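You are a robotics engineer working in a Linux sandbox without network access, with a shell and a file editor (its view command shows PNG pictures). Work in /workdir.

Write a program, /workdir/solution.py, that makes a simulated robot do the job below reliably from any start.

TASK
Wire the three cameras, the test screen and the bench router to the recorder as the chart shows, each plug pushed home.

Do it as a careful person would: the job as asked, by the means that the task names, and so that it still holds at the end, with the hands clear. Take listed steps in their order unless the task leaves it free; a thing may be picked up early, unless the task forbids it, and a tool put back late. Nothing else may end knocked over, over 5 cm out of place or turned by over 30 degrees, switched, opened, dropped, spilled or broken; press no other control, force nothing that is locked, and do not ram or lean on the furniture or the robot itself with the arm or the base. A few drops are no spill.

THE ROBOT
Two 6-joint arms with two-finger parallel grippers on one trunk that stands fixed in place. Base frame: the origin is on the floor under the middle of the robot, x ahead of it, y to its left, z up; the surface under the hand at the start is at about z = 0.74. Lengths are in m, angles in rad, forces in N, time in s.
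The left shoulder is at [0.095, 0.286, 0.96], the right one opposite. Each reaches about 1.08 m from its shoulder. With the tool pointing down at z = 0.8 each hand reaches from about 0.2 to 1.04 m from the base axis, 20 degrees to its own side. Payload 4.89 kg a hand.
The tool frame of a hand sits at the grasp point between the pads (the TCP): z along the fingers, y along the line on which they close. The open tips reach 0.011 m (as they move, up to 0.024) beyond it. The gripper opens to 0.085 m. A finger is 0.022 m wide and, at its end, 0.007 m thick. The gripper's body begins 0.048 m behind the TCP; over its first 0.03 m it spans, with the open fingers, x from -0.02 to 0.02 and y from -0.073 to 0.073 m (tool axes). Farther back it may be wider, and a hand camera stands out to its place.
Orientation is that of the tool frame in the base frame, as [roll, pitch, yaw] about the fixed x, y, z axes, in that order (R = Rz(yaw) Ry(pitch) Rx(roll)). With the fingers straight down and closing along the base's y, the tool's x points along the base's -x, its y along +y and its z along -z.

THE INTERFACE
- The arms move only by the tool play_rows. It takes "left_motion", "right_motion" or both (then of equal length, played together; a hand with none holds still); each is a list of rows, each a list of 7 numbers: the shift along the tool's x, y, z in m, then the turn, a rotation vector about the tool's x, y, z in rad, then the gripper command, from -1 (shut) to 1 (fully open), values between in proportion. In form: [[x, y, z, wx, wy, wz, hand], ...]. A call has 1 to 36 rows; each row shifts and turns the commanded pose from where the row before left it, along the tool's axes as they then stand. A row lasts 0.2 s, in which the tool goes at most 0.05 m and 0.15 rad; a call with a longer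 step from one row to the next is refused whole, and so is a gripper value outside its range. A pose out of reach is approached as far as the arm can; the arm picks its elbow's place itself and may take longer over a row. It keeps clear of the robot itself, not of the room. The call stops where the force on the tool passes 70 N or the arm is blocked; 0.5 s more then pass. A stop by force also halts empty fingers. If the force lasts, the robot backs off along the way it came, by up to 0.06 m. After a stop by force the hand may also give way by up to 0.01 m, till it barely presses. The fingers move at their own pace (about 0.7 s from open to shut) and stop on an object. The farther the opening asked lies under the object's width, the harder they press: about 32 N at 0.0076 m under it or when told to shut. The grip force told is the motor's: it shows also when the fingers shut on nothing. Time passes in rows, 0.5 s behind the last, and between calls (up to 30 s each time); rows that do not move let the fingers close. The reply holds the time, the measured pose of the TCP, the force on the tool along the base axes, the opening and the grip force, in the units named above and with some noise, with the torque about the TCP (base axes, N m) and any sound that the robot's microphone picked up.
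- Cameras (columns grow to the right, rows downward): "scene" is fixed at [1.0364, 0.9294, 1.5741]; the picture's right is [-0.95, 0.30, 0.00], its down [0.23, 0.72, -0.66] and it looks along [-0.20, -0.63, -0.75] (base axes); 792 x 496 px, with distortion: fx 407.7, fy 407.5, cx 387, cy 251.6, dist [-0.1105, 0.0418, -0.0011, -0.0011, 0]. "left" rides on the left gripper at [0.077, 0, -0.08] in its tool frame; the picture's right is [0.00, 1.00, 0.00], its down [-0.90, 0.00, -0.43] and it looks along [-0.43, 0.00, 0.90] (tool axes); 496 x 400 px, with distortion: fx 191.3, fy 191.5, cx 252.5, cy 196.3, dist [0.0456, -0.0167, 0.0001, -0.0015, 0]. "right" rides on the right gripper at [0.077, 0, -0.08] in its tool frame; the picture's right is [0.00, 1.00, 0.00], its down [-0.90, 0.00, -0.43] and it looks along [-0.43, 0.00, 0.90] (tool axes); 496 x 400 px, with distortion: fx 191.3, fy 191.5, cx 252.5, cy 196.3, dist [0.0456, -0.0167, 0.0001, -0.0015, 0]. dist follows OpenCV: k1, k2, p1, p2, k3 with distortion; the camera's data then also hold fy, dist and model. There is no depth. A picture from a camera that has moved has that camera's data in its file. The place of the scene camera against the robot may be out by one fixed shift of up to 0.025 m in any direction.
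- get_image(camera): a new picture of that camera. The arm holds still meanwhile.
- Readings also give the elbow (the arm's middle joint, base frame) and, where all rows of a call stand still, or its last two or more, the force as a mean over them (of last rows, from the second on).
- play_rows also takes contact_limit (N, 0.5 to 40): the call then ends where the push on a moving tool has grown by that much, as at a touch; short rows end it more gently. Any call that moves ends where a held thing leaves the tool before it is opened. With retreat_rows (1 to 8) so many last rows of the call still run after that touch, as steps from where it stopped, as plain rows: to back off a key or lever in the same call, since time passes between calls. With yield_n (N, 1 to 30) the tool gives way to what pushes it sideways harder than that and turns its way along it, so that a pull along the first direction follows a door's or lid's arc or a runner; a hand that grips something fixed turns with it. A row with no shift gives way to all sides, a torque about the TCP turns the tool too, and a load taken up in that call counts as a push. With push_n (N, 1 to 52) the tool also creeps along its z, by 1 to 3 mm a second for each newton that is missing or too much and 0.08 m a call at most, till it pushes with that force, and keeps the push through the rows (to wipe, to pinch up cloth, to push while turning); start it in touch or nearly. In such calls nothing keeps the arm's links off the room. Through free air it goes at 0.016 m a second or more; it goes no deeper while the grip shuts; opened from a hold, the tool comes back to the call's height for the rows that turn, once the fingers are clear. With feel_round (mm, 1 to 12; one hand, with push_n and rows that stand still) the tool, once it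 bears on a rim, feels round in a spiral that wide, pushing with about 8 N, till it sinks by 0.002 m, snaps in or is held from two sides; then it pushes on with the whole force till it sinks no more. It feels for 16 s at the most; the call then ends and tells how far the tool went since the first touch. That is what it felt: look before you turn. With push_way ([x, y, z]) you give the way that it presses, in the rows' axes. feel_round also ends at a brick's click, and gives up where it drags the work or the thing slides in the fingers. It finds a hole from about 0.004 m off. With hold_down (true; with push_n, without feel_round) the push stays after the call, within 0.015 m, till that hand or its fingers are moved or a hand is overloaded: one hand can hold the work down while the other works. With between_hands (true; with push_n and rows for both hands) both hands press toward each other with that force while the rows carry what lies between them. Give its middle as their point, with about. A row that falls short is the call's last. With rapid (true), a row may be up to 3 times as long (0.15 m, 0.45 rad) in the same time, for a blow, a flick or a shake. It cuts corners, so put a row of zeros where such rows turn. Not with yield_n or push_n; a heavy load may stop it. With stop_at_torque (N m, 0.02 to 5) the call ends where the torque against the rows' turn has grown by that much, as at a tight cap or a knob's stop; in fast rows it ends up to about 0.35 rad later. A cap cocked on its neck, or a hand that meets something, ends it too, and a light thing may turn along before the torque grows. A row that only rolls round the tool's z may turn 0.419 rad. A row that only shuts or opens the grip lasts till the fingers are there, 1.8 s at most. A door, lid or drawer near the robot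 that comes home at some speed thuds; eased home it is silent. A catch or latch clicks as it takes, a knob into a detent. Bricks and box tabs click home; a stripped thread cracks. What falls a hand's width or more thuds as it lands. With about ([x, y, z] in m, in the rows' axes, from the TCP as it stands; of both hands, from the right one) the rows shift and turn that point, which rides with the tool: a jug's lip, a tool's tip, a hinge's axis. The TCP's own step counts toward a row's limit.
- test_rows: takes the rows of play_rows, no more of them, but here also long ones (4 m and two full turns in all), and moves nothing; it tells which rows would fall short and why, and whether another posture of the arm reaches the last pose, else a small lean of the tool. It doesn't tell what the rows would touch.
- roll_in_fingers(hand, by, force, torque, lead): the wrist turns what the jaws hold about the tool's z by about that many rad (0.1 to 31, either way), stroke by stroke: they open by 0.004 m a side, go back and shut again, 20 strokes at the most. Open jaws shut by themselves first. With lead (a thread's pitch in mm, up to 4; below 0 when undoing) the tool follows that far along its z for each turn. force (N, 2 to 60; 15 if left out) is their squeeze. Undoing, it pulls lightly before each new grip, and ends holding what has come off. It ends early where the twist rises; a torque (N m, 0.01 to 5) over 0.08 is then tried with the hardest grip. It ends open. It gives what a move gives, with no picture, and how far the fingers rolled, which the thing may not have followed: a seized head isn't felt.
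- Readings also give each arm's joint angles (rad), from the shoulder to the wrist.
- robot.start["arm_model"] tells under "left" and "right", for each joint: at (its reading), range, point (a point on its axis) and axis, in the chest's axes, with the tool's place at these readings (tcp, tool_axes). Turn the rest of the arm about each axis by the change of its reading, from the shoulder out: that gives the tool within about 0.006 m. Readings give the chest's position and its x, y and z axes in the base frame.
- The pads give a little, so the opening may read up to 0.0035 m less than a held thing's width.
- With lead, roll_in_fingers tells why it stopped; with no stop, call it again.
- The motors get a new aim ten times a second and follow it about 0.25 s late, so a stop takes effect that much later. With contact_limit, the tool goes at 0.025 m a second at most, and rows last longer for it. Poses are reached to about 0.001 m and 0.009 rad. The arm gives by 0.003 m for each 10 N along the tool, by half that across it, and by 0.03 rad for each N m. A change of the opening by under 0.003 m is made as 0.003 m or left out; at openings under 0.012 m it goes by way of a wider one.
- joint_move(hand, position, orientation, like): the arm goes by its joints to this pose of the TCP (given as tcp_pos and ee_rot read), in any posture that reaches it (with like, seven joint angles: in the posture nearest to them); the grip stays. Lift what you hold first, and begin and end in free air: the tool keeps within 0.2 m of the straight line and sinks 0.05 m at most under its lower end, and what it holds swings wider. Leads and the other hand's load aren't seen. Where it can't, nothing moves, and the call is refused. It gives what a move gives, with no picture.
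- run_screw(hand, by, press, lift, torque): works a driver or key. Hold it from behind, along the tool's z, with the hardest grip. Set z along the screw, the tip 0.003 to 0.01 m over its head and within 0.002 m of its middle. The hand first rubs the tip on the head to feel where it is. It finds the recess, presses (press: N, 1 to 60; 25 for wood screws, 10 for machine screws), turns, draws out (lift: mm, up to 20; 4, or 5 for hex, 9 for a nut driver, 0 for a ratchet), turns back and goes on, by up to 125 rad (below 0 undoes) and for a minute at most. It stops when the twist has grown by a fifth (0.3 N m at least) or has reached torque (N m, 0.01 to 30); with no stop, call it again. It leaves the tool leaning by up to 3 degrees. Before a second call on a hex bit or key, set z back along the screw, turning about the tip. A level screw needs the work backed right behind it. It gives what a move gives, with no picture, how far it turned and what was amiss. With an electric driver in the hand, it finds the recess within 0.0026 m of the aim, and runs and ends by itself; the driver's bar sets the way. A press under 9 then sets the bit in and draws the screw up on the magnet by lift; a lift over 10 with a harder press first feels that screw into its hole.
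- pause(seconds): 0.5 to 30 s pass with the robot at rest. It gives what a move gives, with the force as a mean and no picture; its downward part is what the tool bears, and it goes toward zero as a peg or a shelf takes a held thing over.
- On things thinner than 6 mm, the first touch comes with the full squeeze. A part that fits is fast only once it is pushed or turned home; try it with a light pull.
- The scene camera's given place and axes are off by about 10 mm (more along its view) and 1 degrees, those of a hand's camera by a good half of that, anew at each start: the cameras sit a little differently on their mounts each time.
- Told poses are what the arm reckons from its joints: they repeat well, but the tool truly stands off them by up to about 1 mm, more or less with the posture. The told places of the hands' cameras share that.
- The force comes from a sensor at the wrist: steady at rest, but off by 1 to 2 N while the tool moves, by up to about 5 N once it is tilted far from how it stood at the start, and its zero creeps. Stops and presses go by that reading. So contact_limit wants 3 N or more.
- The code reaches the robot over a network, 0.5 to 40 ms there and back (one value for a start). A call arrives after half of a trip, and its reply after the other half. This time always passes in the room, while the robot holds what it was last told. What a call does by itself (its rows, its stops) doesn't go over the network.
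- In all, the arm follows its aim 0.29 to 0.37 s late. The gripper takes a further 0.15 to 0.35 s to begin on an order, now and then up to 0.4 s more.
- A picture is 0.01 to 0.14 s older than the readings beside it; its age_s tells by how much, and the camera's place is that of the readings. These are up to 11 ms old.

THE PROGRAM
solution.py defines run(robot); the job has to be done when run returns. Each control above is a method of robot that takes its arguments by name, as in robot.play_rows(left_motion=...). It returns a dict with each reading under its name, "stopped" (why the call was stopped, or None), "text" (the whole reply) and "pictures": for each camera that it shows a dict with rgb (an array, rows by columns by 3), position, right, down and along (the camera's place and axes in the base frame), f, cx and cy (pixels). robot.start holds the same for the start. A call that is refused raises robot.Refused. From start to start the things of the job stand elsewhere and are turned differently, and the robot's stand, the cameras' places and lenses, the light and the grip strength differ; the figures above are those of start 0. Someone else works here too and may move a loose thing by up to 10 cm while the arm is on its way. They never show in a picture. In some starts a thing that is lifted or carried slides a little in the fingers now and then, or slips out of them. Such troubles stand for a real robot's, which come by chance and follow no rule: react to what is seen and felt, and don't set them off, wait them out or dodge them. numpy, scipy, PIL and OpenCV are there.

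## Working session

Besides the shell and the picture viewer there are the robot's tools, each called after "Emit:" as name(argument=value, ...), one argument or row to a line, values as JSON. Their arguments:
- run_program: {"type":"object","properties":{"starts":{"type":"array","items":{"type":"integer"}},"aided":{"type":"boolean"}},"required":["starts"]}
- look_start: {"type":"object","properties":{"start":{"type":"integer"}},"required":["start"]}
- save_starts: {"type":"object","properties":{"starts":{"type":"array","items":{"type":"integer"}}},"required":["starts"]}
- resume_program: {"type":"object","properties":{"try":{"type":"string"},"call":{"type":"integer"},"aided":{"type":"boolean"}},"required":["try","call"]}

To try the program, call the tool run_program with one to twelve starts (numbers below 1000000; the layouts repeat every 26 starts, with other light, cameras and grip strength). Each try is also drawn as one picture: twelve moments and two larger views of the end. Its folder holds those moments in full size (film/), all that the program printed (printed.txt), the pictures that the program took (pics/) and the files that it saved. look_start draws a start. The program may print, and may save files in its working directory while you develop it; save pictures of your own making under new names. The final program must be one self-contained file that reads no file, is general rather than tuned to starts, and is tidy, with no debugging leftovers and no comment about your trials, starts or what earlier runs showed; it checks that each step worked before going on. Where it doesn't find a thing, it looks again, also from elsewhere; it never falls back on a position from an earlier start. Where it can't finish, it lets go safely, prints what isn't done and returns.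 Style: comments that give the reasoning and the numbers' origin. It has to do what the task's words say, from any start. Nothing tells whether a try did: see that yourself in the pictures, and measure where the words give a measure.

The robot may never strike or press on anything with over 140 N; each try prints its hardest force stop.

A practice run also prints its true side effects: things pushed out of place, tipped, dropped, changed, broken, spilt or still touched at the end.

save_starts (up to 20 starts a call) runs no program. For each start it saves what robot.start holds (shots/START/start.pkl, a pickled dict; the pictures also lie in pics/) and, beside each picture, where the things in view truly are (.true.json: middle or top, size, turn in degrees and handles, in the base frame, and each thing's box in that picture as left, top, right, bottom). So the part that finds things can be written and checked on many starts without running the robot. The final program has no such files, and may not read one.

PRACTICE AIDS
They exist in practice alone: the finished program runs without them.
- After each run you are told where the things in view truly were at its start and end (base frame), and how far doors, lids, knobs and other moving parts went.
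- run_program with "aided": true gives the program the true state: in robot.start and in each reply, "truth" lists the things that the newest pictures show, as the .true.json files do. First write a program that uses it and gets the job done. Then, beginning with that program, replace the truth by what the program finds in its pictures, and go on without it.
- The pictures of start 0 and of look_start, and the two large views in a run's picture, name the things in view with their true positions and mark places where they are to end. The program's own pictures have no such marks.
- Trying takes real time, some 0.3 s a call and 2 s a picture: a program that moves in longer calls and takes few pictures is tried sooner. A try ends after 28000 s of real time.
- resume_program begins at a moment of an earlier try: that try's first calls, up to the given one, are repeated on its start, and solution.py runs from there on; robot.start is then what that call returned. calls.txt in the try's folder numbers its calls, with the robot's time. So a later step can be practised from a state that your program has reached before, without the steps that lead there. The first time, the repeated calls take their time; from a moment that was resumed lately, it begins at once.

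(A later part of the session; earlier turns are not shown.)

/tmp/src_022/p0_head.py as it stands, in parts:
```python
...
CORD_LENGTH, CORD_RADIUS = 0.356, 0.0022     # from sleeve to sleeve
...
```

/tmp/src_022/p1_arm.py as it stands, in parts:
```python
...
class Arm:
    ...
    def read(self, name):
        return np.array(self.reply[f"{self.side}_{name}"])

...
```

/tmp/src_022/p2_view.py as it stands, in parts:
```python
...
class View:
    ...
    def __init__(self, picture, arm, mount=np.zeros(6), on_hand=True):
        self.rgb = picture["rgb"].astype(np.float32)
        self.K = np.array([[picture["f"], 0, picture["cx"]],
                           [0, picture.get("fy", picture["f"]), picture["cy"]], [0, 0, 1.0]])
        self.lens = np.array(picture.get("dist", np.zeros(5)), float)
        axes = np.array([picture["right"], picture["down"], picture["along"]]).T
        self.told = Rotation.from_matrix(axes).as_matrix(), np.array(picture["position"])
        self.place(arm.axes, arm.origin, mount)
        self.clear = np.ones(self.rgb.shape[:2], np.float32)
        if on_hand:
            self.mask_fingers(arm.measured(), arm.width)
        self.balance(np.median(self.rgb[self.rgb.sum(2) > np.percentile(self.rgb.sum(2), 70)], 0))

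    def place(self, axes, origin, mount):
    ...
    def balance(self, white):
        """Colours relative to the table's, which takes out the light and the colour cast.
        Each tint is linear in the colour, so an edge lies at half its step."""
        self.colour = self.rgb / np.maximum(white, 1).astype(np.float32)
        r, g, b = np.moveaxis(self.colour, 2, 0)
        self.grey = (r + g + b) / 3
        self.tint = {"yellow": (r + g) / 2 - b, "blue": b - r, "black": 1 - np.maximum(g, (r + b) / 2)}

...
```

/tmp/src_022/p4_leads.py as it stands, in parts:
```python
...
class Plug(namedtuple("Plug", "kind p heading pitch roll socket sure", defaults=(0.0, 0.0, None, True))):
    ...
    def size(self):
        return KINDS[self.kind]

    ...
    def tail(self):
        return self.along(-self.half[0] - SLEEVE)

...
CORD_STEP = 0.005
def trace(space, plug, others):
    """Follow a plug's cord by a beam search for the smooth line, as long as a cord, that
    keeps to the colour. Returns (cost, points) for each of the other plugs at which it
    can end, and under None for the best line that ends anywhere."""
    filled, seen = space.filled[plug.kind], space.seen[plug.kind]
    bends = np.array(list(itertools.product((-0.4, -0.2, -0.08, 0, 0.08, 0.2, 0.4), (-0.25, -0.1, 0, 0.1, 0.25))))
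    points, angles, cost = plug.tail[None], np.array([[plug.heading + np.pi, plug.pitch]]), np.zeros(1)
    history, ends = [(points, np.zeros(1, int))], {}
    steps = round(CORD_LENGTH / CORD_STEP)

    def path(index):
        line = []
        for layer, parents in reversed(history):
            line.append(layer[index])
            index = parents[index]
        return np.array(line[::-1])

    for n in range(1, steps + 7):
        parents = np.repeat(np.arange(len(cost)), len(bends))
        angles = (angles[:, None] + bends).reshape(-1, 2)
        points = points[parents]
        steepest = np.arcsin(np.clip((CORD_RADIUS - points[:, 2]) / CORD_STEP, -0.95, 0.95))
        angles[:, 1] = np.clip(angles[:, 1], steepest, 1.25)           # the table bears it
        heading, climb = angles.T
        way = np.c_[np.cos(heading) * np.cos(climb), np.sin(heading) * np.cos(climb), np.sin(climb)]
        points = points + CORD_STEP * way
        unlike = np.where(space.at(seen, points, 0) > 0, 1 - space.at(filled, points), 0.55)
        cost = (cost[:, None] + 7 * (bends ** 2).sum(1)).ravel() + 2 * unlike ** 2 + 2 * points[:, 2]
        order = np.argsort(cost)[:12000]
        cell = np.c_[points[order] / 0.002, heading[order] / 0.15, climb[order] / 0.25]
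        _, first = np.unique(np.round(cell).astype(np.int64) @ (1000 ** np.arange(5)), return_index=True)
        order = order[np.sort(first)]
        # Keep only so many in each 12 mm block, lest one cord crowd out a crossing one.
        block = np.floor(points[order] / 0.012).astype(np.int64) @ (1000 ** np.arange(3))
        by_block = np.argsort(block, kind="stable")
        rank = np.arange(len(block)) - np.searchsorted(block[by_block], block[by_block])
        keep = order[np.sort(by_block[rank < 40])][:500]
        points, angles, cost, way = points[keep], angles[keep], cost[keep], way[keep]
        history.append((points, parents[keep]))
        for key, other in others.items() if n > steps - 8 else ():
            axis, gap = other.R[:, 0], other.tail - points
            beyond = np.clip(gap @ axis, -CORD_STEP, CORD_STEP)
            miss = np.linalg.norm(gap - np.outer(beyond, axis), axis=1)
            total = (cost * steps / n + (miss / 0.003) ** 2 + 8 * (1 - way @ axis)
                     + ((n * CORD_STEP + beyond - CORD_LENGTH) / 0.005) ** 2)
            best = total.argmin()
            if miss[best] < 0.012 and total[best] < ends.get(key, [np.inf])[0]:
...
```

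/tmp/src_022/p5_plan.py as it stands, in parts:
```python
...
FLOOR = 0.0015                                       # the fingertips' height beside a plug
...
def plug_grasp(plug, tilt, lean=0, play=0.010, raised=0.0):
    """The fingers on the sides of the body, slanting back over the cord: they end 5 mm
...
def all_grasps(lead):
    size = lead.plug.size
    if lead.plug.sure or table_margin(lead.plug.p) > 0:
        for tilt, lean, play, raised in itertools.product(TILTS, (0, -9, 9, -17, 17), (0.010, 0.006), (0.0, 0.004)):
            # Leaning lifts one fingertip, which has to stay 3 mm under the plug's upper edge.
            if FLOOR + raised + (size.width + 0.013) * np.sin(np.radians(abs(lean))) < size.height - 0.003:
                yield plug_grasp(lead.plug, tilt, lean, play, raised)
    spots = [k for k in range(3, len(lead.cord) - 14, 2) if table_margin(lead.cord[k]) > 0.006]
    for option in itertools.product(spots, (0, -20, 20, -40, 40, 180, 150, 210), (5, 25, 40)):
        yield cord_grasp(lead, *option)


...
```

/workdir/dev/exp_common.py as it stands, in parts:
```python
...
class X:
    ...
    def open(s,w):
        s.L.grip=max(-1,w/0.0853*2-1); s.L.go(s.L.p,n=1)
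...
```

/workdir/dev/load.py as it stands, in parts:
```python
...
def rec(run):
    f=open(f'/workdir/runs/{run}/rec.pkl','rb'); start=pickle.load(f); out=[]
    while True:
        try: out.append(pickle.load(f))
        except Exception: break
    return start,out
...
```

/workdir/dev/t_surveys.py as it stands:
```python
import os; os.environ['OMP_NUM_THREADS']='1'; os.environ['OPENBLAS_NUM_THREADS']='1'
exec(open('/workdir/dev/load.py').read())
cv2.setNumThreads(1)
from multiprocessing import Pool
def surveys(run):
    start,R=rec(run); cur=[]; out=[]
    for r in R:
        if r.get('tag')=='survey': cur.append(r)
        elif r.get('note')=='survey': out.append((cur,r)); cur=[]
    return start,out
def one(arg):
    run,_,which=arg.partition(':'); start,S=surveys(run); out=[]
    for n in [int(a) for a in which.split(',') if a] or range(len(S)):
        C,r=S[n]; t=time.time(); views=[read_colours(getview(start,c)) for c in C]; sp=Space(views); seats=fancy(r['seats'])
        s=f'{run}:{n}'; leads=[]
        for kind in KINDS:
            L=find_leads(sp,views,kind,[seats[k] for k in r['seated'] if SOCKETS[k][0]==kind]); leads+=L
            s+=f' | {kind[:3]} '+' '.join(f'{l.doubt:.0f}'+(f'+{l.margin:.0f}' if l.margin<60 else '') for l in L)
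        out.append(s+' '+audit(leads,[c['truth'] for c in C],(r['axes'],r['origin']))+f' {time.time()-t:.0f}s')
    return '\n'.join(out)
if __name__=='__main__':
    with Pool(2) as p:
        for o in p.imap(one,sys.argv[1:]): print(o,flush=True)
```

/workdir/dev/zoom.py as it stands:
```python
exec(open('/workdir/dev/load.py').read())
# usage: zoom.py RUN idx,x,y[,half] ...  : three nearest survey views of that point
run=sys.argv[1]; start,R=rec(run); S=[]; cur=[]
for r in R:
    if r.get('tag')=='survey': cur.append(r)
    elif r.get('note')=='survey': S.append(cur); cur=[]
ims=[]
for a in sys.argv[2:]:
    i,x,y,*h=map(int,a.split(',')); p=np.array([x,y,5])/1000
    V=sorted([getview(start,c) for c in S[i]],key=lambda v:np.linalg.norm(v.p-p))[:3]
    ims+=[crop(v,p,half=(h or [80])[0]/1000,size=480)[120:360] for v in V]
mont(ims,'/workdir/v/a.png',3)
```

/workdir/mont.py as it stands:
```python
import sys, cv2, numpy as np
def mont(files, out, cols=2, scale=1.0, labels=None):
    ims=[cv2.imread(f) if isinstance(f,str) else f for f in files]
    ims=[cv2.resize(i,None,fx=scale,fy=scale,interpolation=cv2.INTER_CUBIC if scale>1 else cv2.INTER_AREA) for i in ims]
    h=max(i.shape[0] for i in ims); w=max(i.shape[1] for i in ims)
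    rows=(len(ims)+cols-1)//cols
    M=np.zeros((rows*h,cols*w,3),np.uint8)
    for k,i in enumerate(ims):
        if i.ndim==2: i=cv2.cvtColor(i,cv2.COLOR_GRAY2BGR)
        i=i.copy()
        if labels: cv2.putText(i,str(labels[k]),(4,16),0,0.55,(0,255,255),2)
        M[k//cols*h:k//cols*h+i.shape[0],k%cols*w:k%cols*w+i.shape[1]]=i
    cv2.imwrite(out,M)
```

View /workdir/v/a.png

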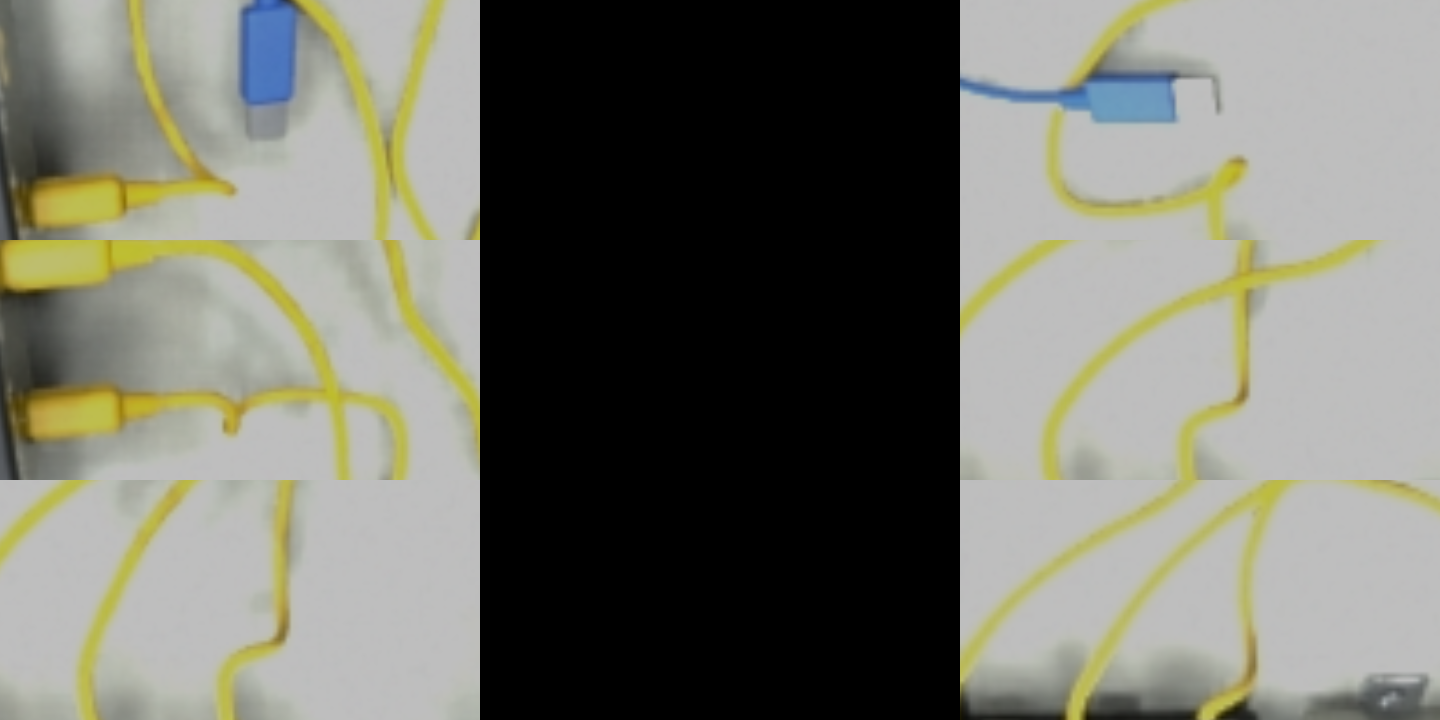

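```bash
cd /workdir; cat > /tmp/w.py <<'E'
exec(open('/workdir/dev/load.py').read())
start,R=rec('022_start2010'); ims=[]
for r in R:
    if 'pic' in r:
        im=cv2.imdecode(r['pic']['rgb'],1) if r['pic']['rgb'].ndim<3 else r['pic']['rgb']; s=im.astype(float).sum(2)
        if not (s>np.percentile(s,70)).any(): print(r['call'],r['tag'],s.min(),s.max(),(s==s.max()).mean()); ims.append(im)
print(len(ims)); mont(ims[:2],'/workdir/v/a.png',2)
E
python /tmp/w.py; python dev/t_surveys.py 022_start2010:9,10,11,12,13,14,15,16,17 022_start2010:18,19,20,21,22,23,24,27,30,31,32,33 > /tmp/before.txt; cat /tmp/before.txt
```

```text
1078 close 0.0 765.0 0.30988407258064515
1327 close 0.0 765.0 0.3147983870967742
2
022_start2010:9 | yel 15 12 9 | bla 18 | blu 21  6s
022_start2010:10 | yel 97 11 10 | bla 16 | blu 16  10s
022_start2010:11 | yel 36 10 9 | bla 16 | blu 14  7s
022_start2010:12 | yel 93 12 10 | bla 14 | blu 14  9s
022_start2010:13 | yel 97 11 12 | bla 16 | blu 13  10s
022_start2010:14 | yel 102 10+28 9+28 | bla 16 | blu 14  10s
022_start2010:15 | yel 99+54 11 10 | bla 16 | blu 14  10s
022_start2010:16 | yel 103+15 11 10+15 | bla 18 | blu 13  9s
022_start2010:17 | yel 102+5 11 10+5 | bla 17 | blu 13  10s
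022_start2010:18 | yel 31+0 17+0 11 | bla 16 | blu 13  8s
022_start2010:19 | yel 32+44 11 10+44 | bla 16 | blu 11+43  7s
022_start2010:20 | yel 28+16 11+16 11 | bla 10 | blu 11  7s
022_start2010:21 | yel 28+20 11+20 11 | bla 13 | blu 10  7s
022_start2010:22 | yel 27+15 11+15 10 | bla 18 | blu 9  7s
022_start2010:23 | yel 29+9 11+9 11 | bla 16 | blu 10  7s
022_start2010:24 | yel 30 11 10 | bla 17 | blu 10  7s
022_start2010:27 | yel 20+14 19+14 11+58 | bla 13 | blu 11  6s
022_start2010:30 | yel 41 12 10 | bla 13 | blu 10  7s
022_start2010:31 | yel 35 11 8 | bla 13 | blu 10  7s
022_start2010:32 | yel 90+40 11+40 9 | bla 13 | blu 11  6s
022_start2010:33 | yel 95 11 11 | bla 14 | blu 10  6s
```

View /workdir/v/a.png

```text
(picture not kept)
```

```bash
cd /workdir; python - <<'E'
def sub(p,a,b):
    s=open(p).read(); assert s.count(a)==1,(p,a); open(p,'w').write(s.replace(a,b))
sub('src/p2_view.py','''        self.balance(np.median(self.rgb[self.rgb.sum(2) > np.percentile(self.rgb.sum(2), 70)], 0))
''','''        light = self.rgb.sum(2)
        self.balance(np.median(self.rgb[light >= np.percentile(light, 70)], 0))
''')
sub('src/p4_leads.py','''        angles = (angles[:, None] + bends).reshape(-1, 2)
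        points = points[parents]
        steepest = np.arcsin(np.clip((CORD_RADIUS - points[:, 2]) / CORD_STEP, -0.95, 0.95))
        angles[:, 1] = np.clip(angles[:, 1], steepest, 1.25)           # the table bears it
        heading, climb = angles.T
''','''        points, (aside, upward) = points[parents], np.tile(bends.T, len(cost))
        steepest = np.arcsin(np.clip((CORD_RADIUS - points[:, 2]) / CORD_STEP, -0.99, 0.99))
        climb = np.clip(climb[parents] + upward, steepest, 1.43)       # the table bears it
        heading = heading[parents] + aside / np.cos(climb)
''')
sub('src/p4_leads.py','''    points, angles, cost = plug.tail[None], np.array([[plug.heading + np.pi, plug.pitch]]), np.zeros(1)
''','''    points, (heading, climb, cost) = plug.tail[None], np.array([[plug.heading + np.pi], [plug.pitch], [0.0]])
''')
sub('src/p4_leads.py','''        points, angles, cost, way = points[keep], angles[keep], cost[keep], way[keep]
''','''        points, heading, climb, cost, way = (values[keep] for values in (points, heading, climb, cost, way))
''')
sub('src/p4_leads.py','''        cell = np.c_[points[order] / 0.002, heading[order] / 0.15, climb[order] / 0.25]
        _, first = np.unique(np.round(cell).astype(np.int64) @ (1000 ** np.arange(5)), return_index=True)
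''','''        cell = np.c_[points[order] / 0.002, way[order] / [0.18, 0.18, 0.25]]
        _, first = np.unique(np.round(cell).astype(np.int64) @ (1000 ** np.arange(6)), return_index=True)
''')
sub('src/p5_plan.py','''            # Leaning lifts one fingertip, which has to stay 3 mm under the plug's upper edge.
            if FLOOR + raised + (size.width + 0.013) * np.sin(np.radians(abs(lean))) < size.height - 0.003:
                yield plug_grasp(lead.plug, tilt, lean, play, raised)
''','''            # Leaning lifts one fingertip, which has to stay 3 mm under the plug's upper edge.
            # An upright finger may ride up the rounded edge even then, so it is a last resort.
            under = size.height - FLOOR - raised - (size.width + 0.013) * np.sin(np.radians(abs(lean)))
            if under > 0.003:
                grasp = plug_grasp(lead.plug, tilt, lean, play, raised)
                yield grasp._replace(cost=grasp.cost + 3.0 * (tilt < 15 and under < 0.005))
''')
E
python dev/t_surveys.py 022_start2010:9,10,11,12,13,14,15,16,17 022_start2010:18,19,20,21,22,23,24,27,30,31,32,33
```

```text
022_start2010:9 | yel 16 11 9 | bla 18 | blu 21  6s
022_start2010:10 | yel 100 11 9 | bla 15 | blu 15  10s
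022_start2010:11 | yel 34 10 9 | bla 15 | blu 15  7s
022_start2010:12 | yel 27 11 9 | bla 14 | blu 14  10s
022_start2010:13 | yel 25 12 11 | bla 16 | blu 13  10s
022_start2010:14 | yel 29 9+30 9+30 | bla 16 | blu 12  10s
022_start2010:15 | yel 26 11 9 | bla 16 | blu 13  11s
022_start2010:16 | yel 27 11 10 | bla 17 | blu 13  10s
022_start2010:17 | yel 27 11 10 | bla 17 | blu 13  10s
022_start2010:18 | yel 21+10 18+10 11 | bla 15 | blu 12  9s
022_start2010:19 | yel 27+10 10 10+10 | bla 15 | blu 11+42  7s
022_start2010:20 | yel 23+16 11+16 11 | bla 10 | blu 10  7s
022_start2010:21 | yel 26+13 11+13 11 | bla 12 | blu 9  7s
022_start2010:22 | yel 24+15 10+15 10 | bla 18 | blu 8  7s
022_start2010:23 | yel 26+13 12+13 11 | bla 17 | blu 9  8s
022_start2010:24 | yel 17+9 21+9 10 | bla 18 | blu 9  7s
022_start2010:27 | yel 20+12 17+12 10 | bla 13 | blu 11  7s
022_start2010:30 | yel 44 12 10 | bla 12 | blu 10  7s
022_start2010:31 | yel 26 11 8 | bla 13 | blu 10  7s
022_start2010:32 | yel 92+48 11+48 9 | bla 13 | blu 10  6s
022_start2010:33 | yel 95 12 10 | bla 13 | blu 10  6s
```

```bash
cd /workdir; cp src/p4_leads.py /tmp/p4_a.py; python - <<'E'
p='src/p4_leads.py'; s=open(p).read()
a='''    bends = np.array(list(itertools.product((-0.4, -0.2, -0.08, 0, 0.08, 0.2, 0.4), (-0.25, -0.1, 0, 0.1, 0.25))))
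'''
b='''    bends = np.array([*itertools.product((-0.4, -0.2, -0.08, 0, 0.08, 0.2, 0.4), (-0.25, -0.1, 0, 0.1, 0.25)),
                      *itertools.product((-0.4, 0, 0.4), (-0.5, 0.5)), (-0.7, 0), (0.7, 0)])
'''
assert a in s; open(p,'w').write(s.replace(a,b))
E
python dev/t_surveys.py 022_start2010:9,10,11,12,13,14,15,16,17 022_start2010:18,19,20,21,22,23,24,27,30,31,32,33; python dev/zoom.py 022_start2010 33,-40,-90,130 32,-40,-90,130
```

```text
022_start2010:9 | yel 16 11 9 | bla 18 | blu 21  7s
022_start2010:10 | yel 33 11 9 | bla 15 | blu 15  11s
022_start2010:11 | yel 29 10 9 | bla 15 | blu 15  8s
022_start2010:12 | yel 27 11 9 | bla 14 | blu 14  10s
022_start2010:13 | yel 25 12 11 | bla 16 | blu 13  10s
022_start2010:14 | yel 29 9+30 9+30 | bla 16 | blu 12  10s
022_start2010:15 | yel 23 11 9 | bla 16 | blu 13  11s
022_start2010:16 | yel 27 11 10 | bla 17 | blu 13  11s
022_start2010:17 | yel 24 11 10 | bla 17 | blu 13  11s
022_start2010:18 | yel 27+1 11 11+1 | bla 15 | blu 12  9s
022_start2010:19 | yel 27+10 10 10+10 | bla 15 | blu 11+42  8s
022_start2010:20 | yel 23+17 11+17 11 | bla 10 | blu 10  8s
022_start2010:21 | yel 26+13 11+13 11 | bla 12 | blu 9  8s
022_start2010:22 | yel 24+15 10+15 10 | bla 18 | blu 8  7s
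022_start2010:23 | yel 26+13 12+13 11 | bla 17 | blu 9  7s
022_start2010:24 | yel 17+9 21+9 10 | bla 18 | blu 9  7s
022_start2010:27 | yel 20+12 17+12 10 | bla 13 | blu 11  7s
022_start2010:30 | yel 32 12 10 | bla 12 | blu 10  8s
022_start2010:31 | yel 26 11 8 | bla 13 | blu 10  8s
022_start2010:32 | yel 91+46 11+46 9 | bla 13 | blu 10  7s
022_start2010:33 | yel 95 12 10 | bla 13 | blu 10  7s
```

View /workdir/v/a.png

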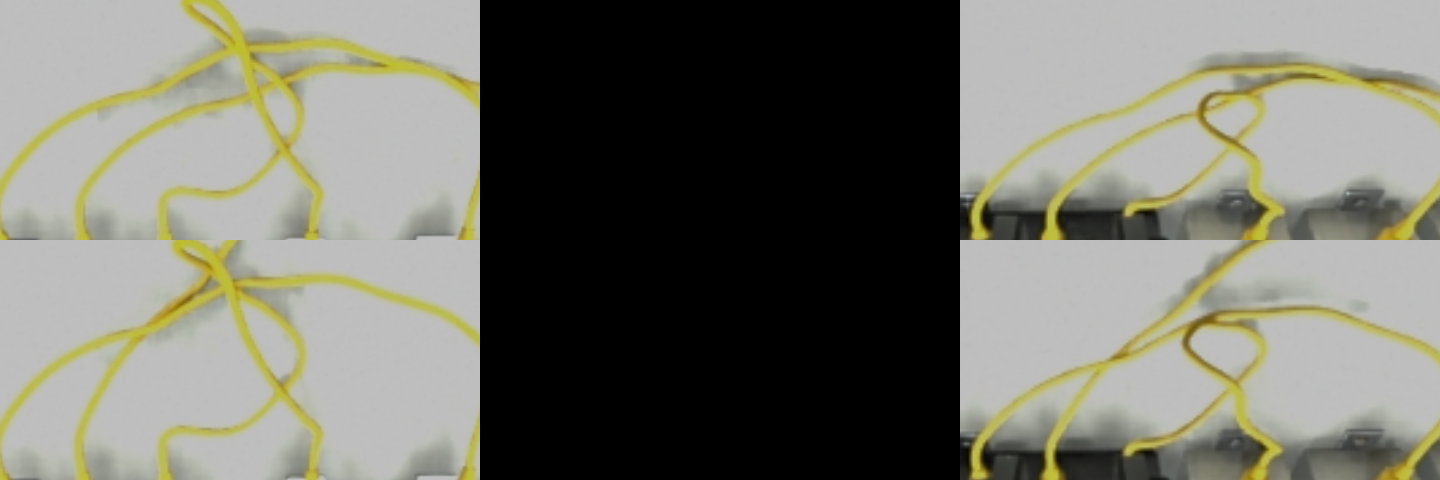

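```bash
cd /workdir; timeout 570 python dev/t_surveys.py 014_start8 014_start14 011_start24 011_start1 019_start1006 019_start1040 > /tmp/after.txt; wc -l /tmp/after.txt; grep -E "MISPAIR|OFF|\+([0-9]|1[0-5]) | [3-9][0-9][ +]" /tmp/after.txt | cut -c1-200; for r in 014_start8 014_start14 011_start24 011_start1 019_start1006 019_start1040; do echo $r; grep "^  seen" runs/$r/log.txt | grep -E "MISPAIR|OFF|\+([0-9]|1[0-5]) | [3-9][0-9][ +]" | cut -c1-160; done
```

```text
107 /tmp/after.txt
014_start8:4 | yel 11 9 7 | bla 34 | blu 23+3  8s
014_start8:9 | yel 15 7 7 | bla 8 | blu 11+32  OFF yel(-124,-111,7 h155 p0)[   2.    1.    0. -120.] 8s
014_start8:11 | yel 12 7 6 | bla 8 | blu 12+29  OFF yel(-276,-84,7 h164 p1)[  2.   1.   0. 126.] 8s
014_start8:12 | yel 13+30 7+20 7+20 | bla 9 | blu 11  OFF yel(-276,-84,7 h163 p1)[   2.    1.    0. -180.] 8s
014_start8:13 | yel 14+20 8+19 7+19 | bla 7 | blu 10  OFF yel(-276,-84,7 h163 p1)[   2.    1.    0. -180.] 9s
014_start8:14 | yel 24+40 18+32 7+32 | bla 11 | blu 9+27  MISPAIR yel(-277,-151,6 h178 p0)~CAM 1 OFF yel(-276,-84,6 h163 p0)[   2.    1.   -0. -180.] MISPAIR yel(-276,-84,6 h163 p0)~CAM 2 9s
014_start8:17 | yel 14+43 8 6+43 | bla 10 | blu 9+27  OFF GATE[  1.   1.  -0. -46.] 9s
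014_start8:18 | yel 16 8 7 | bla 11 | blu 9+24  OFF GATE[  1.   1.  -0. -42.] 8s
014_start8:19 | yel 15 9 7 | bla 10 | blu 10  OFF GATE[  1.   1.  -0. -41.] 7s
014_start8:20 | yel 14 9 8 | bla 10 | blu 9  OFF GATE[  1.   1.  -0. -41.] 7s
011_start24:1 | yel 9 9 6 | bla 45 | blu 9  OFF bla(67,-7,35 h182 p0)[ 7.  6. 30. -9.] 8s
011_start24:2 | yel 9 8 7 | bla 38 | blu 9+30  OFF bla(62,-7,24 h182 p0)[ 3.  7. 18. -9.] 9s
011_start24:3 | yel 8 8 6 | bla 41 | blu 7  OFF bla(62,-7,20 h181 p0)[  2.   7.  14. -10.] 9s
011_start24:4 | yel 7 6+19 7+19 | bla 41 | blu 7  OFF bla(62,-7,24 h181 p0)[  3.   7.  18. -10.] 9s
011_start24:5 | yel 8 7 7 | bla 40 | blu 7  OFF bla(62,-7,21 h182 p0)[ 3.  6. 15. -9.] 10s
011_start24:7 | yel 7 7 6 | bla 37 | blu 6  10s
011_start24:9 | yel 8 7 6 | bla 90 | blu 8  OFF bla(503,-109,7 h63 p4)[   1.    1.   -0. -180.] OFF bla(225,-102,6 h127 p0)[ -0.   1.   0. 180.] 14s
011_start24:10 | yel 8 7 6 | bla 90 | blu 8  OFF bla(503,-109,7 h63 p4)[  1.   2.  -0. 180.] OFF bla(225,-102,6 h127 p0)[ -0.   1.   0. 180.] 12s
011_start24:11 | yel 7 7 6 | bla 90 | blu 9  OFF bla(503,-109,7 h63 p4)[  1.   2.  -0. 180.] OFF bla(225,-102,6 h127 p-0)[ -0.   1.   0. 180.] 14s
011_start24:12 | yel 7 7 7 | bla 90 | blu 8  OFF bla(503,-109,6 h63 p4)[  1.   2.  -0. 180.] OFF bla(225,-102,6 h127 p-0)[ -0.   1.   0. 180.] 13s
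011_start24:13 | yel 8 7 6 | bla 89 | blu 8  OFF bla(503,-109,7 h63 p4)[   1.    1.   -0. -180.] OFF bla(225,-102,6 h127 p-0)[  -0.    1.    0. -180.] 14s
011_start24:14 | yel 7 7 6 | bla 90 | blu 9  OFF bla(503,-109,7 h63 p4)[   1.    1.   -0. -180.] OFF bla(225,-102,6 h127 p0)[ -0.   1.   0. 180.] 13s
011_start24:15 | yel 8 7 7 | bla 90 | blu 8  OFF bla(503,-109,7 h63 p4)[   1.    1.   -0. -180.] OFF bla(225,-102,6 h127 p0)[ -0.   1.   0. 180.] 13s
011_start24:16 | yel 7 7 7 | bla 90 | blu 9  OFF bla(503,-109,7 h63 p4)[  1.   2.  -0. 180.] OFF bla(225,-102,6 h127 p0)[ -0.   1.   0. 180.] 13s
011_start24:17 | yel 7 7 6 | bla 90 | blu 8  OFF bla(503,-109,7 h63 p4)[   1.    1.   -0. -180.] OFF bla(225,-102,6 h127 p0)[ -0.   1.   0. 180.] 13s
011_start24:18 | yel 7 7 7 | bla 90 | blu 8  OFF bla(503,-109,6 h63 p4)[   1.    1.   -0. -180.] OFF bla(225,-102,6 h127 p0)[ -0.   1.   0. 180.] 13s
011_start24:19 | yel 7 7 7 | bla 89 | blu 8  OFF bla(503,-109,7 h63 p4)[   1.    1.   -0. -180.] OFF bla(225,-102,6 h127 p-0)[ -0.   1.   0. 180.] 13s
011_start24:20 | yel 8 7 6 | bla 90 | blu 8  OFF bla(503,-109,6 h63 p4)[  1.   2.  -0. 180.] OFF bla(225,-102,6 h127 p-0)[ -0.   1.   0. 180.] 13s
011_start24:21 | yel 8 7 6 | bla 23 | blu 7+28  OFF bla(224,-95,6 h102 p1)[  -0.    2.    0. -180.] OFF bla(466,-79,6 h62 p0)[  1.   2.  -0. 180.] 8s
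011_start24:22 | yel 7 7 5 | bla 12 | blu 10  OFF bla(163,-97,6 h140 p-0)[ -0.   1.   0. 180.] OFF bla(515,-64,6 h37 p0)[  1.   1.  -0. 179.] 7s
011_start24:23 | yel 7 7 7 | bla 10 | blu 8+26  OFF bla(477,-83,6 h11 p0)[   1.    1.    0. -179.] OFF bla(96,-86,6 h140 p-0)[  -1.    1.    0. -180.] 7s
011_start24:24 | yel 7 7 7 | bla 11 | blu 8  OFF SCREEN[   0.    2.    0. -180.] OFF bla(457,-91,6 h14 p0)[  1.   1.   0. 179.] 7s
011_start24:25 | yel 7 8 6 | bla 13 | blu 8  OFF SCREEN[   0.    2.    0. -180.] OFF TEST SCREEN[   0.    2.    0. -180.] 7s
011_start24:26 | yel 8 7 5 | bla 11 | blu 9  OFF SCREEN[   0.    2.    0. -180.] OFF TEST SCREEN[   0.    2.    0. -180.] 7s
011_start24:27 | yel 7 6 7 | bla 11 | blu 8  OFF SCREEN[   0.    2.    0. -180.] OFF TEST SCREEN[   0.    2.    0. -180.] 6s
011_start24:28 | yel 9 8 6 | bla 11 | blu 8  OFF SCREEN[   0.    2.    0. -180.] OFF TEST SCREEN[   0.    2.    0. -180.] 6s
011_start24:29 | yel 9+60 8 7+60 | bla 11 | blu 8  OFF SCREEN[   0.    2.    0. -180.] OFF TEST SCREEN[   0.    2.    0. -180.] 6s
011_start24:30 | yel 9+41 9+41 8 | bla 11 | blu 8  OFF SCREEN[   0.    2.    0. -180.] OFF TEST SCREEN[   0.    2.    0. -180.] 7s
011_start1:2 | yel 12+11 11 9+11 | bla 6 | blu 12  9s
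011_start1:3 | yel 11 11 10 | bla 6 | blu 12  OFF yel(90,-113,7 h5 p-3)[ -1.   1.   1. -37.] OFF yel(-303,-148,7 h193 p4)[ -2.   0.   0. -90.] 9s
011_start1:4 | yel 11 10 9 | bla 9 | blu 13+26  OFF yel(89,-112,7 h5 p-2)[ -2.   1.   1. -37.] OFF yel(-303,-148,7 h194 p4)[ -1.   0.   0. -90.] 9s
011_start1:5 | yel 13 11 9 | bla 12 | blu 14+26  OFF yel(89,-112,7 h4 p-2)[ -2.   1.   1. -38.] OFF yel(-303,-148,7 h195 p3)[ -2.   0.  -0. -88.] 9s
011_start1:6 | yel 11 10 8 | bla 9 | blu 14  OFF yel(89,-113,7 h4 p-3)[ -2.   1.   1. -38.] OFF yel(-303,-148,7 h194 p3)[ -2.   0.   0. -89.] 9s
011_start1:7 | yel 10+40 10 10+40 | bla 10 | blu 14  OFF yel(89,-113,7 h5 p-3)[ -2.   1.   1. -37.] OFF yel(-303,-148,7 h194 p3)[ -2.   0.  -0. -89.] 7s
011_start1:8 | yel 11 9 8 | bla 9 | blu 9  OFF yel(89,-113,7 h4 p-3)[ -2.   1.   1. -38.] OFF yel(-303,-148,7 h194 p3)[ -2.   0.   0. -89.] 7s
011_start1:9 | yel 10 10 9 | bla 9 | blu 9  OFF yel(-298,-145,7 h188 p3)[  -1.    0.    1. -122.] OFF CAM 2[ -1.   1.  -0. -67.] 9s
011_start1:10 | yel 10 10 9 | bla 10 | blu 9  OFF CAM 2[ -1.   1.  -0. -67.] OFF yel(-298,-145,7 h187 p2)[  -1.    1.    1. -122.] 9s
011_start1:11 | yel 11+43 10 9+43 | bla 9 | blu 9  OFF CAM 2[ -1.   1.  -0. -65.] OFF yel(-295,-145,7 h187 p1)[ -1.   0.  -0. -88.] 9s
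011_start1:12 | yel 10+46 9+46 9 | bla 10 | blu 9  OFF CAM 2[ -1.   1.  -0. -63.] OFF yel(-296,-145,7 h187 p1)[ -1.   1.  -0. -88.] 8s
011_start1:13 | yel 11+52 9+52 9 | bla 9 | blu 9  OFF LOBBY[-1.  1. -0. 93.] OFF CAM 2[ -1.   1.  -0. -59.] 9s
019_start1006:1 | yel 9 7+11 7+11 | bla 7 | blu 10  7s
019_start1006:2 | yel 8+6 8 7+6 | bla 7 | blu 12  7s
014_start8
  seen 12 9 8 34 22+3 
  seen 19 7 7 8 11  OFF yel(-124,-111,7 h155 p0)[   2.    1.    0. -120.]
  seen 12 7 7 9 14  OFF yel(-276,-84,7 h164 p1)[  2.   1.   0. 126.]
  seen 16+23 9+16 6+16 9 11  OFF yel(-276,-84,7 h163 p1)[   2.    1.    0. -180.]
  seen 16+25 9+23 7+23 8 10  OFF yel(-276,-84,7 h163 p1)[   2.    1.    0. -180.]
  seen 13+18 8+18 7+21 12 10+25  OFF yel(-276,-84,6 h163 p0)[   2.    1.   -0. -180.]
  seen 16 8 7 11 10  OFF GATE[  1.   1.  -0. -46.]
  seen 17 8 8 11 9+23  OFF GATE[  1.   1.  -0. -42.]
  seen 17 9 8 11 10  OFF GATE[  1.   1.  -0. -41.]
  seen 16 9 8 10 9  OFF GATE[  1.   1.  -0. -41.]
014_start14
  seen 6 6 6 36 9+22  OFF bla(172,-101,5 h182 p0)[ 1.  7. -1. -5.]
011_start24
  seen 9 9 6 39 9  OFF bla(60,-6,9 h179 p0)[  1.   8.   3. -12.]
  seen 10 9 7 38 10  OFF bla(62,-7,24 h181 p0)[  3.   6.  18. -10.]
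  seen 9 7 6 39 9  OFF bla(61,-10,15 h180 p0)[  2.   4.   9. -11.]
  seen 9 7 8 55 10+29  OFF bla(66,-7,37 h182 p0)[ 7.  6. 32. -9.]
  seen 10 7 6 41 8+29  OFF bla(62,-10,15 h180 p0)[  2.   3.   9. -11.]
  seen 9 8 7 41 7  OFF bla(61,-7,20 h181 p0)[  2.   6.  14. -10.]
  seen 7+20 5 5+20 43 7  OFF bla(62,-16,17 h191 p0)[ 2. -2. 11.  0.]
  seen 8 7+20 6+20 49 7  OFF bla(68,-8,36 h184 p0)[ 8.  6. 31. -7.]
  seen 7 7 6 43 7  OFF bla(62,-10,15 h180 p0)[  3.   4.  10. -11.]
  seen 7 8 7 56 7  OFF bla(66,-5,37 h177 p0)[  6.   9.  31. -14.]
  seen 7 7 6 37 7  OFF bla(86,0,5 h161 p0)[  4.  13.  -1. -13.]
  seen 8 8 6 37 7  OFF bla(84,-6,5 h167 p0)[ 2.  6. -1. -7.]
  seen 8 7 7 65 8+23  OFF bla(503,-109,7 h63 p3)[   1.    1.   -0. -180.] OFF bla(327,-472,5 h243 p0)[ 102. -369.   -1.  -64.]
  seen 7 7 8 65 9  OFF bla(503,-109,6 h63 p3)[   1.    2.   -0. -180.] OFF bla(328,-473,5 h243 p0)[ 104. -369.   -1.  -64.]
  seen 8 6 7 66 8  OFF bla(503,-109,7 h63 p3)[   1.    1.   -0. -180.] OFF bla(306,-460,5 h239 p0)[  81. -357.   -1.  -68.]
  seen 8 8 7 65 8  OFF bla(503,-109,6 h63 p3)[   1.    2.   -0. -180.] OFF bla(349,-482,5 h248 p0)[ 124. -378.   -1.  -59.]
  seen 8 7 6 65 9  OFF bla(503,-109,7 h63 p4)[   1.    2.   -0. -180.] OFF bla(327,-472,5 h243 p0)[ 102. -368.   -1.  -64.]
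  seen 8 7 7 66 8  OFF bla(503,-109,7 h63 p3)[  1.   1.  -0. 180.] OFF bla(306,-460,5 h238 p0)[  81. -356.   -1.  -69.]
  seen 7 7 6 65 8+23  OFF bla(503,-109,7 h63 p3)[   1.    2.   -0. -180.] OFF bla(307,-461,5 h238 p0)[  82. -357.   -1.  -69.]
  seen 7 7 6 65 9  OFF bla(503,-109,7 h63 p3)[   1.    2.   -0. -180.] OFF bla(327,-472,5 h243 p0)[ 102. -368.   -1.  -64.]
  seen 8 7 5 65 8+19  OFF bla(503,-109,7 h63 p4)[  1.   1.  -0. 180.] OFF bla(267,-431,5 h229 p0)[  42. -327.   -1.  -78.]
  seen 7 7 6 65 8  OFF bla(503,-109,6 h63 p3)[   1.    2.   -0. -180.] OFF bla(327,-472,5 h243 p0)[ 102. -368.   -1.  -64.]
  seen 8 8 7 65 9  OFF bla(503,-109,6 h63 p3)[   1.    2.   -0. -180.] OFF bla(327,-472,5 h243 p0)[ 102. -368.   -1.  -64.]
  seen 8 7 7 65 8+19  OFF bla(503,-109,7 h63 p3)[  1.   1.  -0. 180.] OFF bla(326,-472,5 h243 p0)[ 101. -368.   -1.  -64.]
  seen 7 7 6 65 8+24  OFF bla(503,-109,7 h63 p4)[  1.   1.   0. 180.] OFF bla(236,-399,5 h220 p0)[  11. -296.   -1.  -87.]
  seen 7 8 6 65 9  OFF bla(503,-109,7 h63 p4)[   1.    1.   -0. -180.] OFF bla(327,-472,5 h243 p0)[ 102. -369.   -1.  -64.]
  seen 9 8 6 66 9+20  OFF bla(503,-109,6 h63 p3)[   1.    1.   -0. -180.] OFF bla(317,-467,5 h241 p0)[  92. -363.   -1.  -66.]
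  seen 8 7 5 65 9  OFF bla(503,-109,6 h63 p3)[   1.    1.   -0. -180.] OFF bla(327,-472,5 h243 p0)[ 102. -368.   -1.  -64.]
  seen 8 7 6 65 9  OFF bla(503,-109,6 h63 p3)[   1.    1.   -0. -180.] OFF bla(327,-472,5 h243 p0)[ 102. -368.   -1.  -64.]
  seen 8 7 7 66 8  OFF bla(503,-109,7 h63 p4)[   1.    1.   -0. -180.] OFF bla(327,-472,5 h243 p0)[ 102. -368.   -1.  -64.]
  seen 8 7 7 65 9+24  OFF bla(503,-109,7 h63 p4)[  1.   1.   0. 180.] OFF bla(336,-477,5 h245 p0)[ 111. -373.   -1.  -62.]
  seen 7 7 7 65 9  OFF bla(503,-109,7 h63 p4)[   1.    1.    0. -180.] OFF bla(326,-472,5 h243 p0)[ 101. -368.   -1.  -64.]
  seen 8 7 7 66 8+22  OFF bla(503,-109,6 h63 p3)[   1.    2.   -0. -180.] OFF bla(277,-439,5 h232 p0)[  52. -336.   -1.  -75.]
  seen 8 7 7 65 8+22  OFF bla(503,-109,7 h63 p3)[  1.   1.  -0. 180.] OFF bla(325,-471,5 h243 p0)[ 100. -368.   -1.  -64.]
  seen 7 7 7 65 9  OFF bla(503,-109,6 h63 p3)[   1.    2.   -0. -180.] OFF bla(326,-472,5 h243 p0)[ 101. -368.   -1.  -64.]
  seen 8 8 7 65 8+24  OFF bla(503,-109,7 h63 p4)[   1.    2.   -0. -180.] OFF bla(268,-432,5 h229 p0)[  43. -328.   -1.  -78.]
  seen 7 7 7 65 8+22  OFF bla(503,-109,7 h63 p3)[  1.   1.  -0. 180.] OFF bla(307,-461,5 h238 p0)[  82. -357.   -1.  -69.]
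  seen 8 7 7 65 9  OFF bla(503,-109,7 h63 p3)[   1.    1.   -0. -180.] OFF bla(327,-472,5 h243 p0)[ 102. -368.   -1.  -64.]
  seen 8 7 7 66 8+20  OFF bla(503,-109,7 h63 p4)[  1.   1.  -0. 180.] OFF bla(327,-472,5 h243 p0)[ 102. -368.   -1.  -64.]
  seen 7 8 6 65 9  OFF bla(503,-109,6 h63 p3)[   1.    1.   -0. -180.] OFF bla(327,-472,5 h243 p0)[ 102. -368.   -1.  -64.]
  seen 7 7 6 65 10  OFF bla(503,-109,6 h63 p3)[   1.    1.   -0. -180.] OFF bla(327,-472,5 h243 p0)[ 102. -369.   -1.  -64.]
  seen 9 8 7 65 8+23  OFF bla(503,-109,7 h63 p3)[  1.   1.  -0. 180.] OFF bla(277,-439,5 h231 p0)[  52. -335.   -1.  -76.]
  seen 8 7 7 65 8+20  OFF bla(503,-109,7 h63 p3)[   1.    1.   -0. -180.] OFF bla(327,-472,5 h243 p0)[ 102. -369.   -1.  -64.]
  seen 8 7 7 65 9  OFF bla(503,-109,7 h63 p3)[   1.    1.   -0. -180.] OFF bla(328,-472,5 h243 p0)[ 103. -369.   -1.  -64.]
  seen 8 7 7 65 9+21  OFF bla(503,-109,7 h63 p4)[   1.    1.   -0. -180.] OFF bla(327,-472,5 h243 p0)[ 102. -368.   -1.  -64.]
  seen 8 8 5 65 8+24  OFF bla(503,-109,6 h63 p3)[   1.    2.   -0. -180.] OFF bla(327,-472,5 h243 p0)[ 102. -368.   -1.  -64.]
  seen 8 8 6 65 9  OFF bla(503,-109,6 h63 p3)[   1.    2.   -0. -180.] OFF bla(328,-472,5 h243 p0)[ 103. -369.   -1.  -64.]
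  seen 8 7 6 66 8+22  OFF bla(503,-109,7 h63 p4)[  1.   1.  -0. 180.] OFF bla(325,-471,5 h243 p0)[ 100. -367.   -1.  -64.]
  seen 8 8 7 24 7+27  OFF bla(466,-79,6 h62 p0)[  1.   2.  -0. 180.] OFF bla(224,-95,6 h102 p1)[  -0.    2.    0. -180.]
  seen 7 7 5 12 11  OFF bla(515,-64,6 h37 p0)[  1.   1.  -0. 179.] OFF bla(163,-97,6 h140 p-0)[ -0.   1.   0. 180.]
  seen 8 7 7 11 8  OFF bla(96,-86,6 h140 p-0)[  -1.    1.    0. -180.] OFF bla(477,-83,6 h11 p0)[   1.    1.    0. -179.]
  seen 7 7 7 11 9  OFF SCREEN[   0.    2.    0. -180.] OFF bla(457,-91,6 h14 p0)[  1.   1.   0. 179.]
  seen 7 8 7 13 9  OFF SCREEN[   0.    2.    0. -180.] OFF TEST SCREEN[   0.    2.    0. -180.]
  seen 8 7 5 11 8  OFF SCREEN[   0.    2.    0. -180.] OFF TEST SCREEN[   0.    2.    0. -180.]
  seen 6 7 7 12 9  OFF SCREEN[   0.    2.    0. -180.] OFF TEST SCREEN[   0.    2.    0. -180.]
  seen 9 8 7 11 9  OFF SCREEN[   0.    2.    0. -180.] OFF TEST SCREEN[   0.    2.    0. -180.]
  seen 9 8 7 11 8  OFF SCREEN[   0.    2.    0. -180.] OFF TEST SCREEN[   0.    2.    0. -180.]
  seen 9 9 8 11 8  OFF TEST SCREEN[   0.    2.    0. -180.] OFF SCREEN[   0.    2.    0. -180.]
011_start1
  seen 10 10 10 7 13  OFF yel(-303,-148,7 h193 p4)[ -2.   0.   0. -90.] OFF yel(90,-113,7 h5 p-3)[ -1.   1.   1. -37.]
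  seen 11 10 9 8 13+27  OFF yel(89,-112,7 h5 p-2)[ -2.   1.   1. -37.] OFF yel(-303,-148,7 h194 p4)[ -1.   0.   0. -90.]
  seen 13 11 9 12 15+23  OFF yel(89,-112,7 h4 p-2)[ -2.   1.   1. -38.] OFF yel(-303,-148,7 h195 p3)[ -2.   0.  -0. -88.]
  seen 11 10 9 9 14  OFF yel(89,-113,7 h4 p-3)[ -2.   1.   1. -38.] OFF yel(-303,-148,7 h194 p3)[ -2.   0.   0. -89.]
  seen 10 11 10 10 15  OFF yel(-303,-148,7 h194 p3)[ -2.   0.  -0. -89.] OFF yel(89,-113,7 h5 p-3)[ -2.   1.   1. -37.]
  seen 12 9 9 10 9  OFF yel(89,-113,7 h4 p-3)[ -2.   1.   1. -38.] OFF yel(-303,-148,7 h194 p3)[ -2.   0.   0. -89.]
  seen 11 10 10 10 10  OFF yel(-298,-145,7 h188 p3)[  -1.    0.    1. -122.] OFF CAM 2[ -1.   1.  -0. -67.]
  seen 10 10 9 10 10  OFF CAM 2[ -1.   1.  -0. -67.] OFF yel(-298,-145,7 h187 p2)[  -1.    1.    1. -122.]
  seen 11 10 10 10 9  OFF CAM 2[ -1.   1.  -0. -65.] OFF yel(-295,-145,7 h187 p1)[ -1.   0.  -0. -88.]
  seen 10 9 10 10 10  OFF CAM 2[ -1.   1.  -0. -63.] OFF yel(-296,-145,7 h187 p1)[ -1.   1.  -0. -88.]
  seen 12 10 9 10 10  OFF CAM 2[ -1.   1.  -0. -59.] OFF LOBBY[-1.  1. -0. 93.]
019_start1006
  seen 9 7+11 7+11 7 11 
  seen 8+5 8 7+5 7 13 
019_start1040
```

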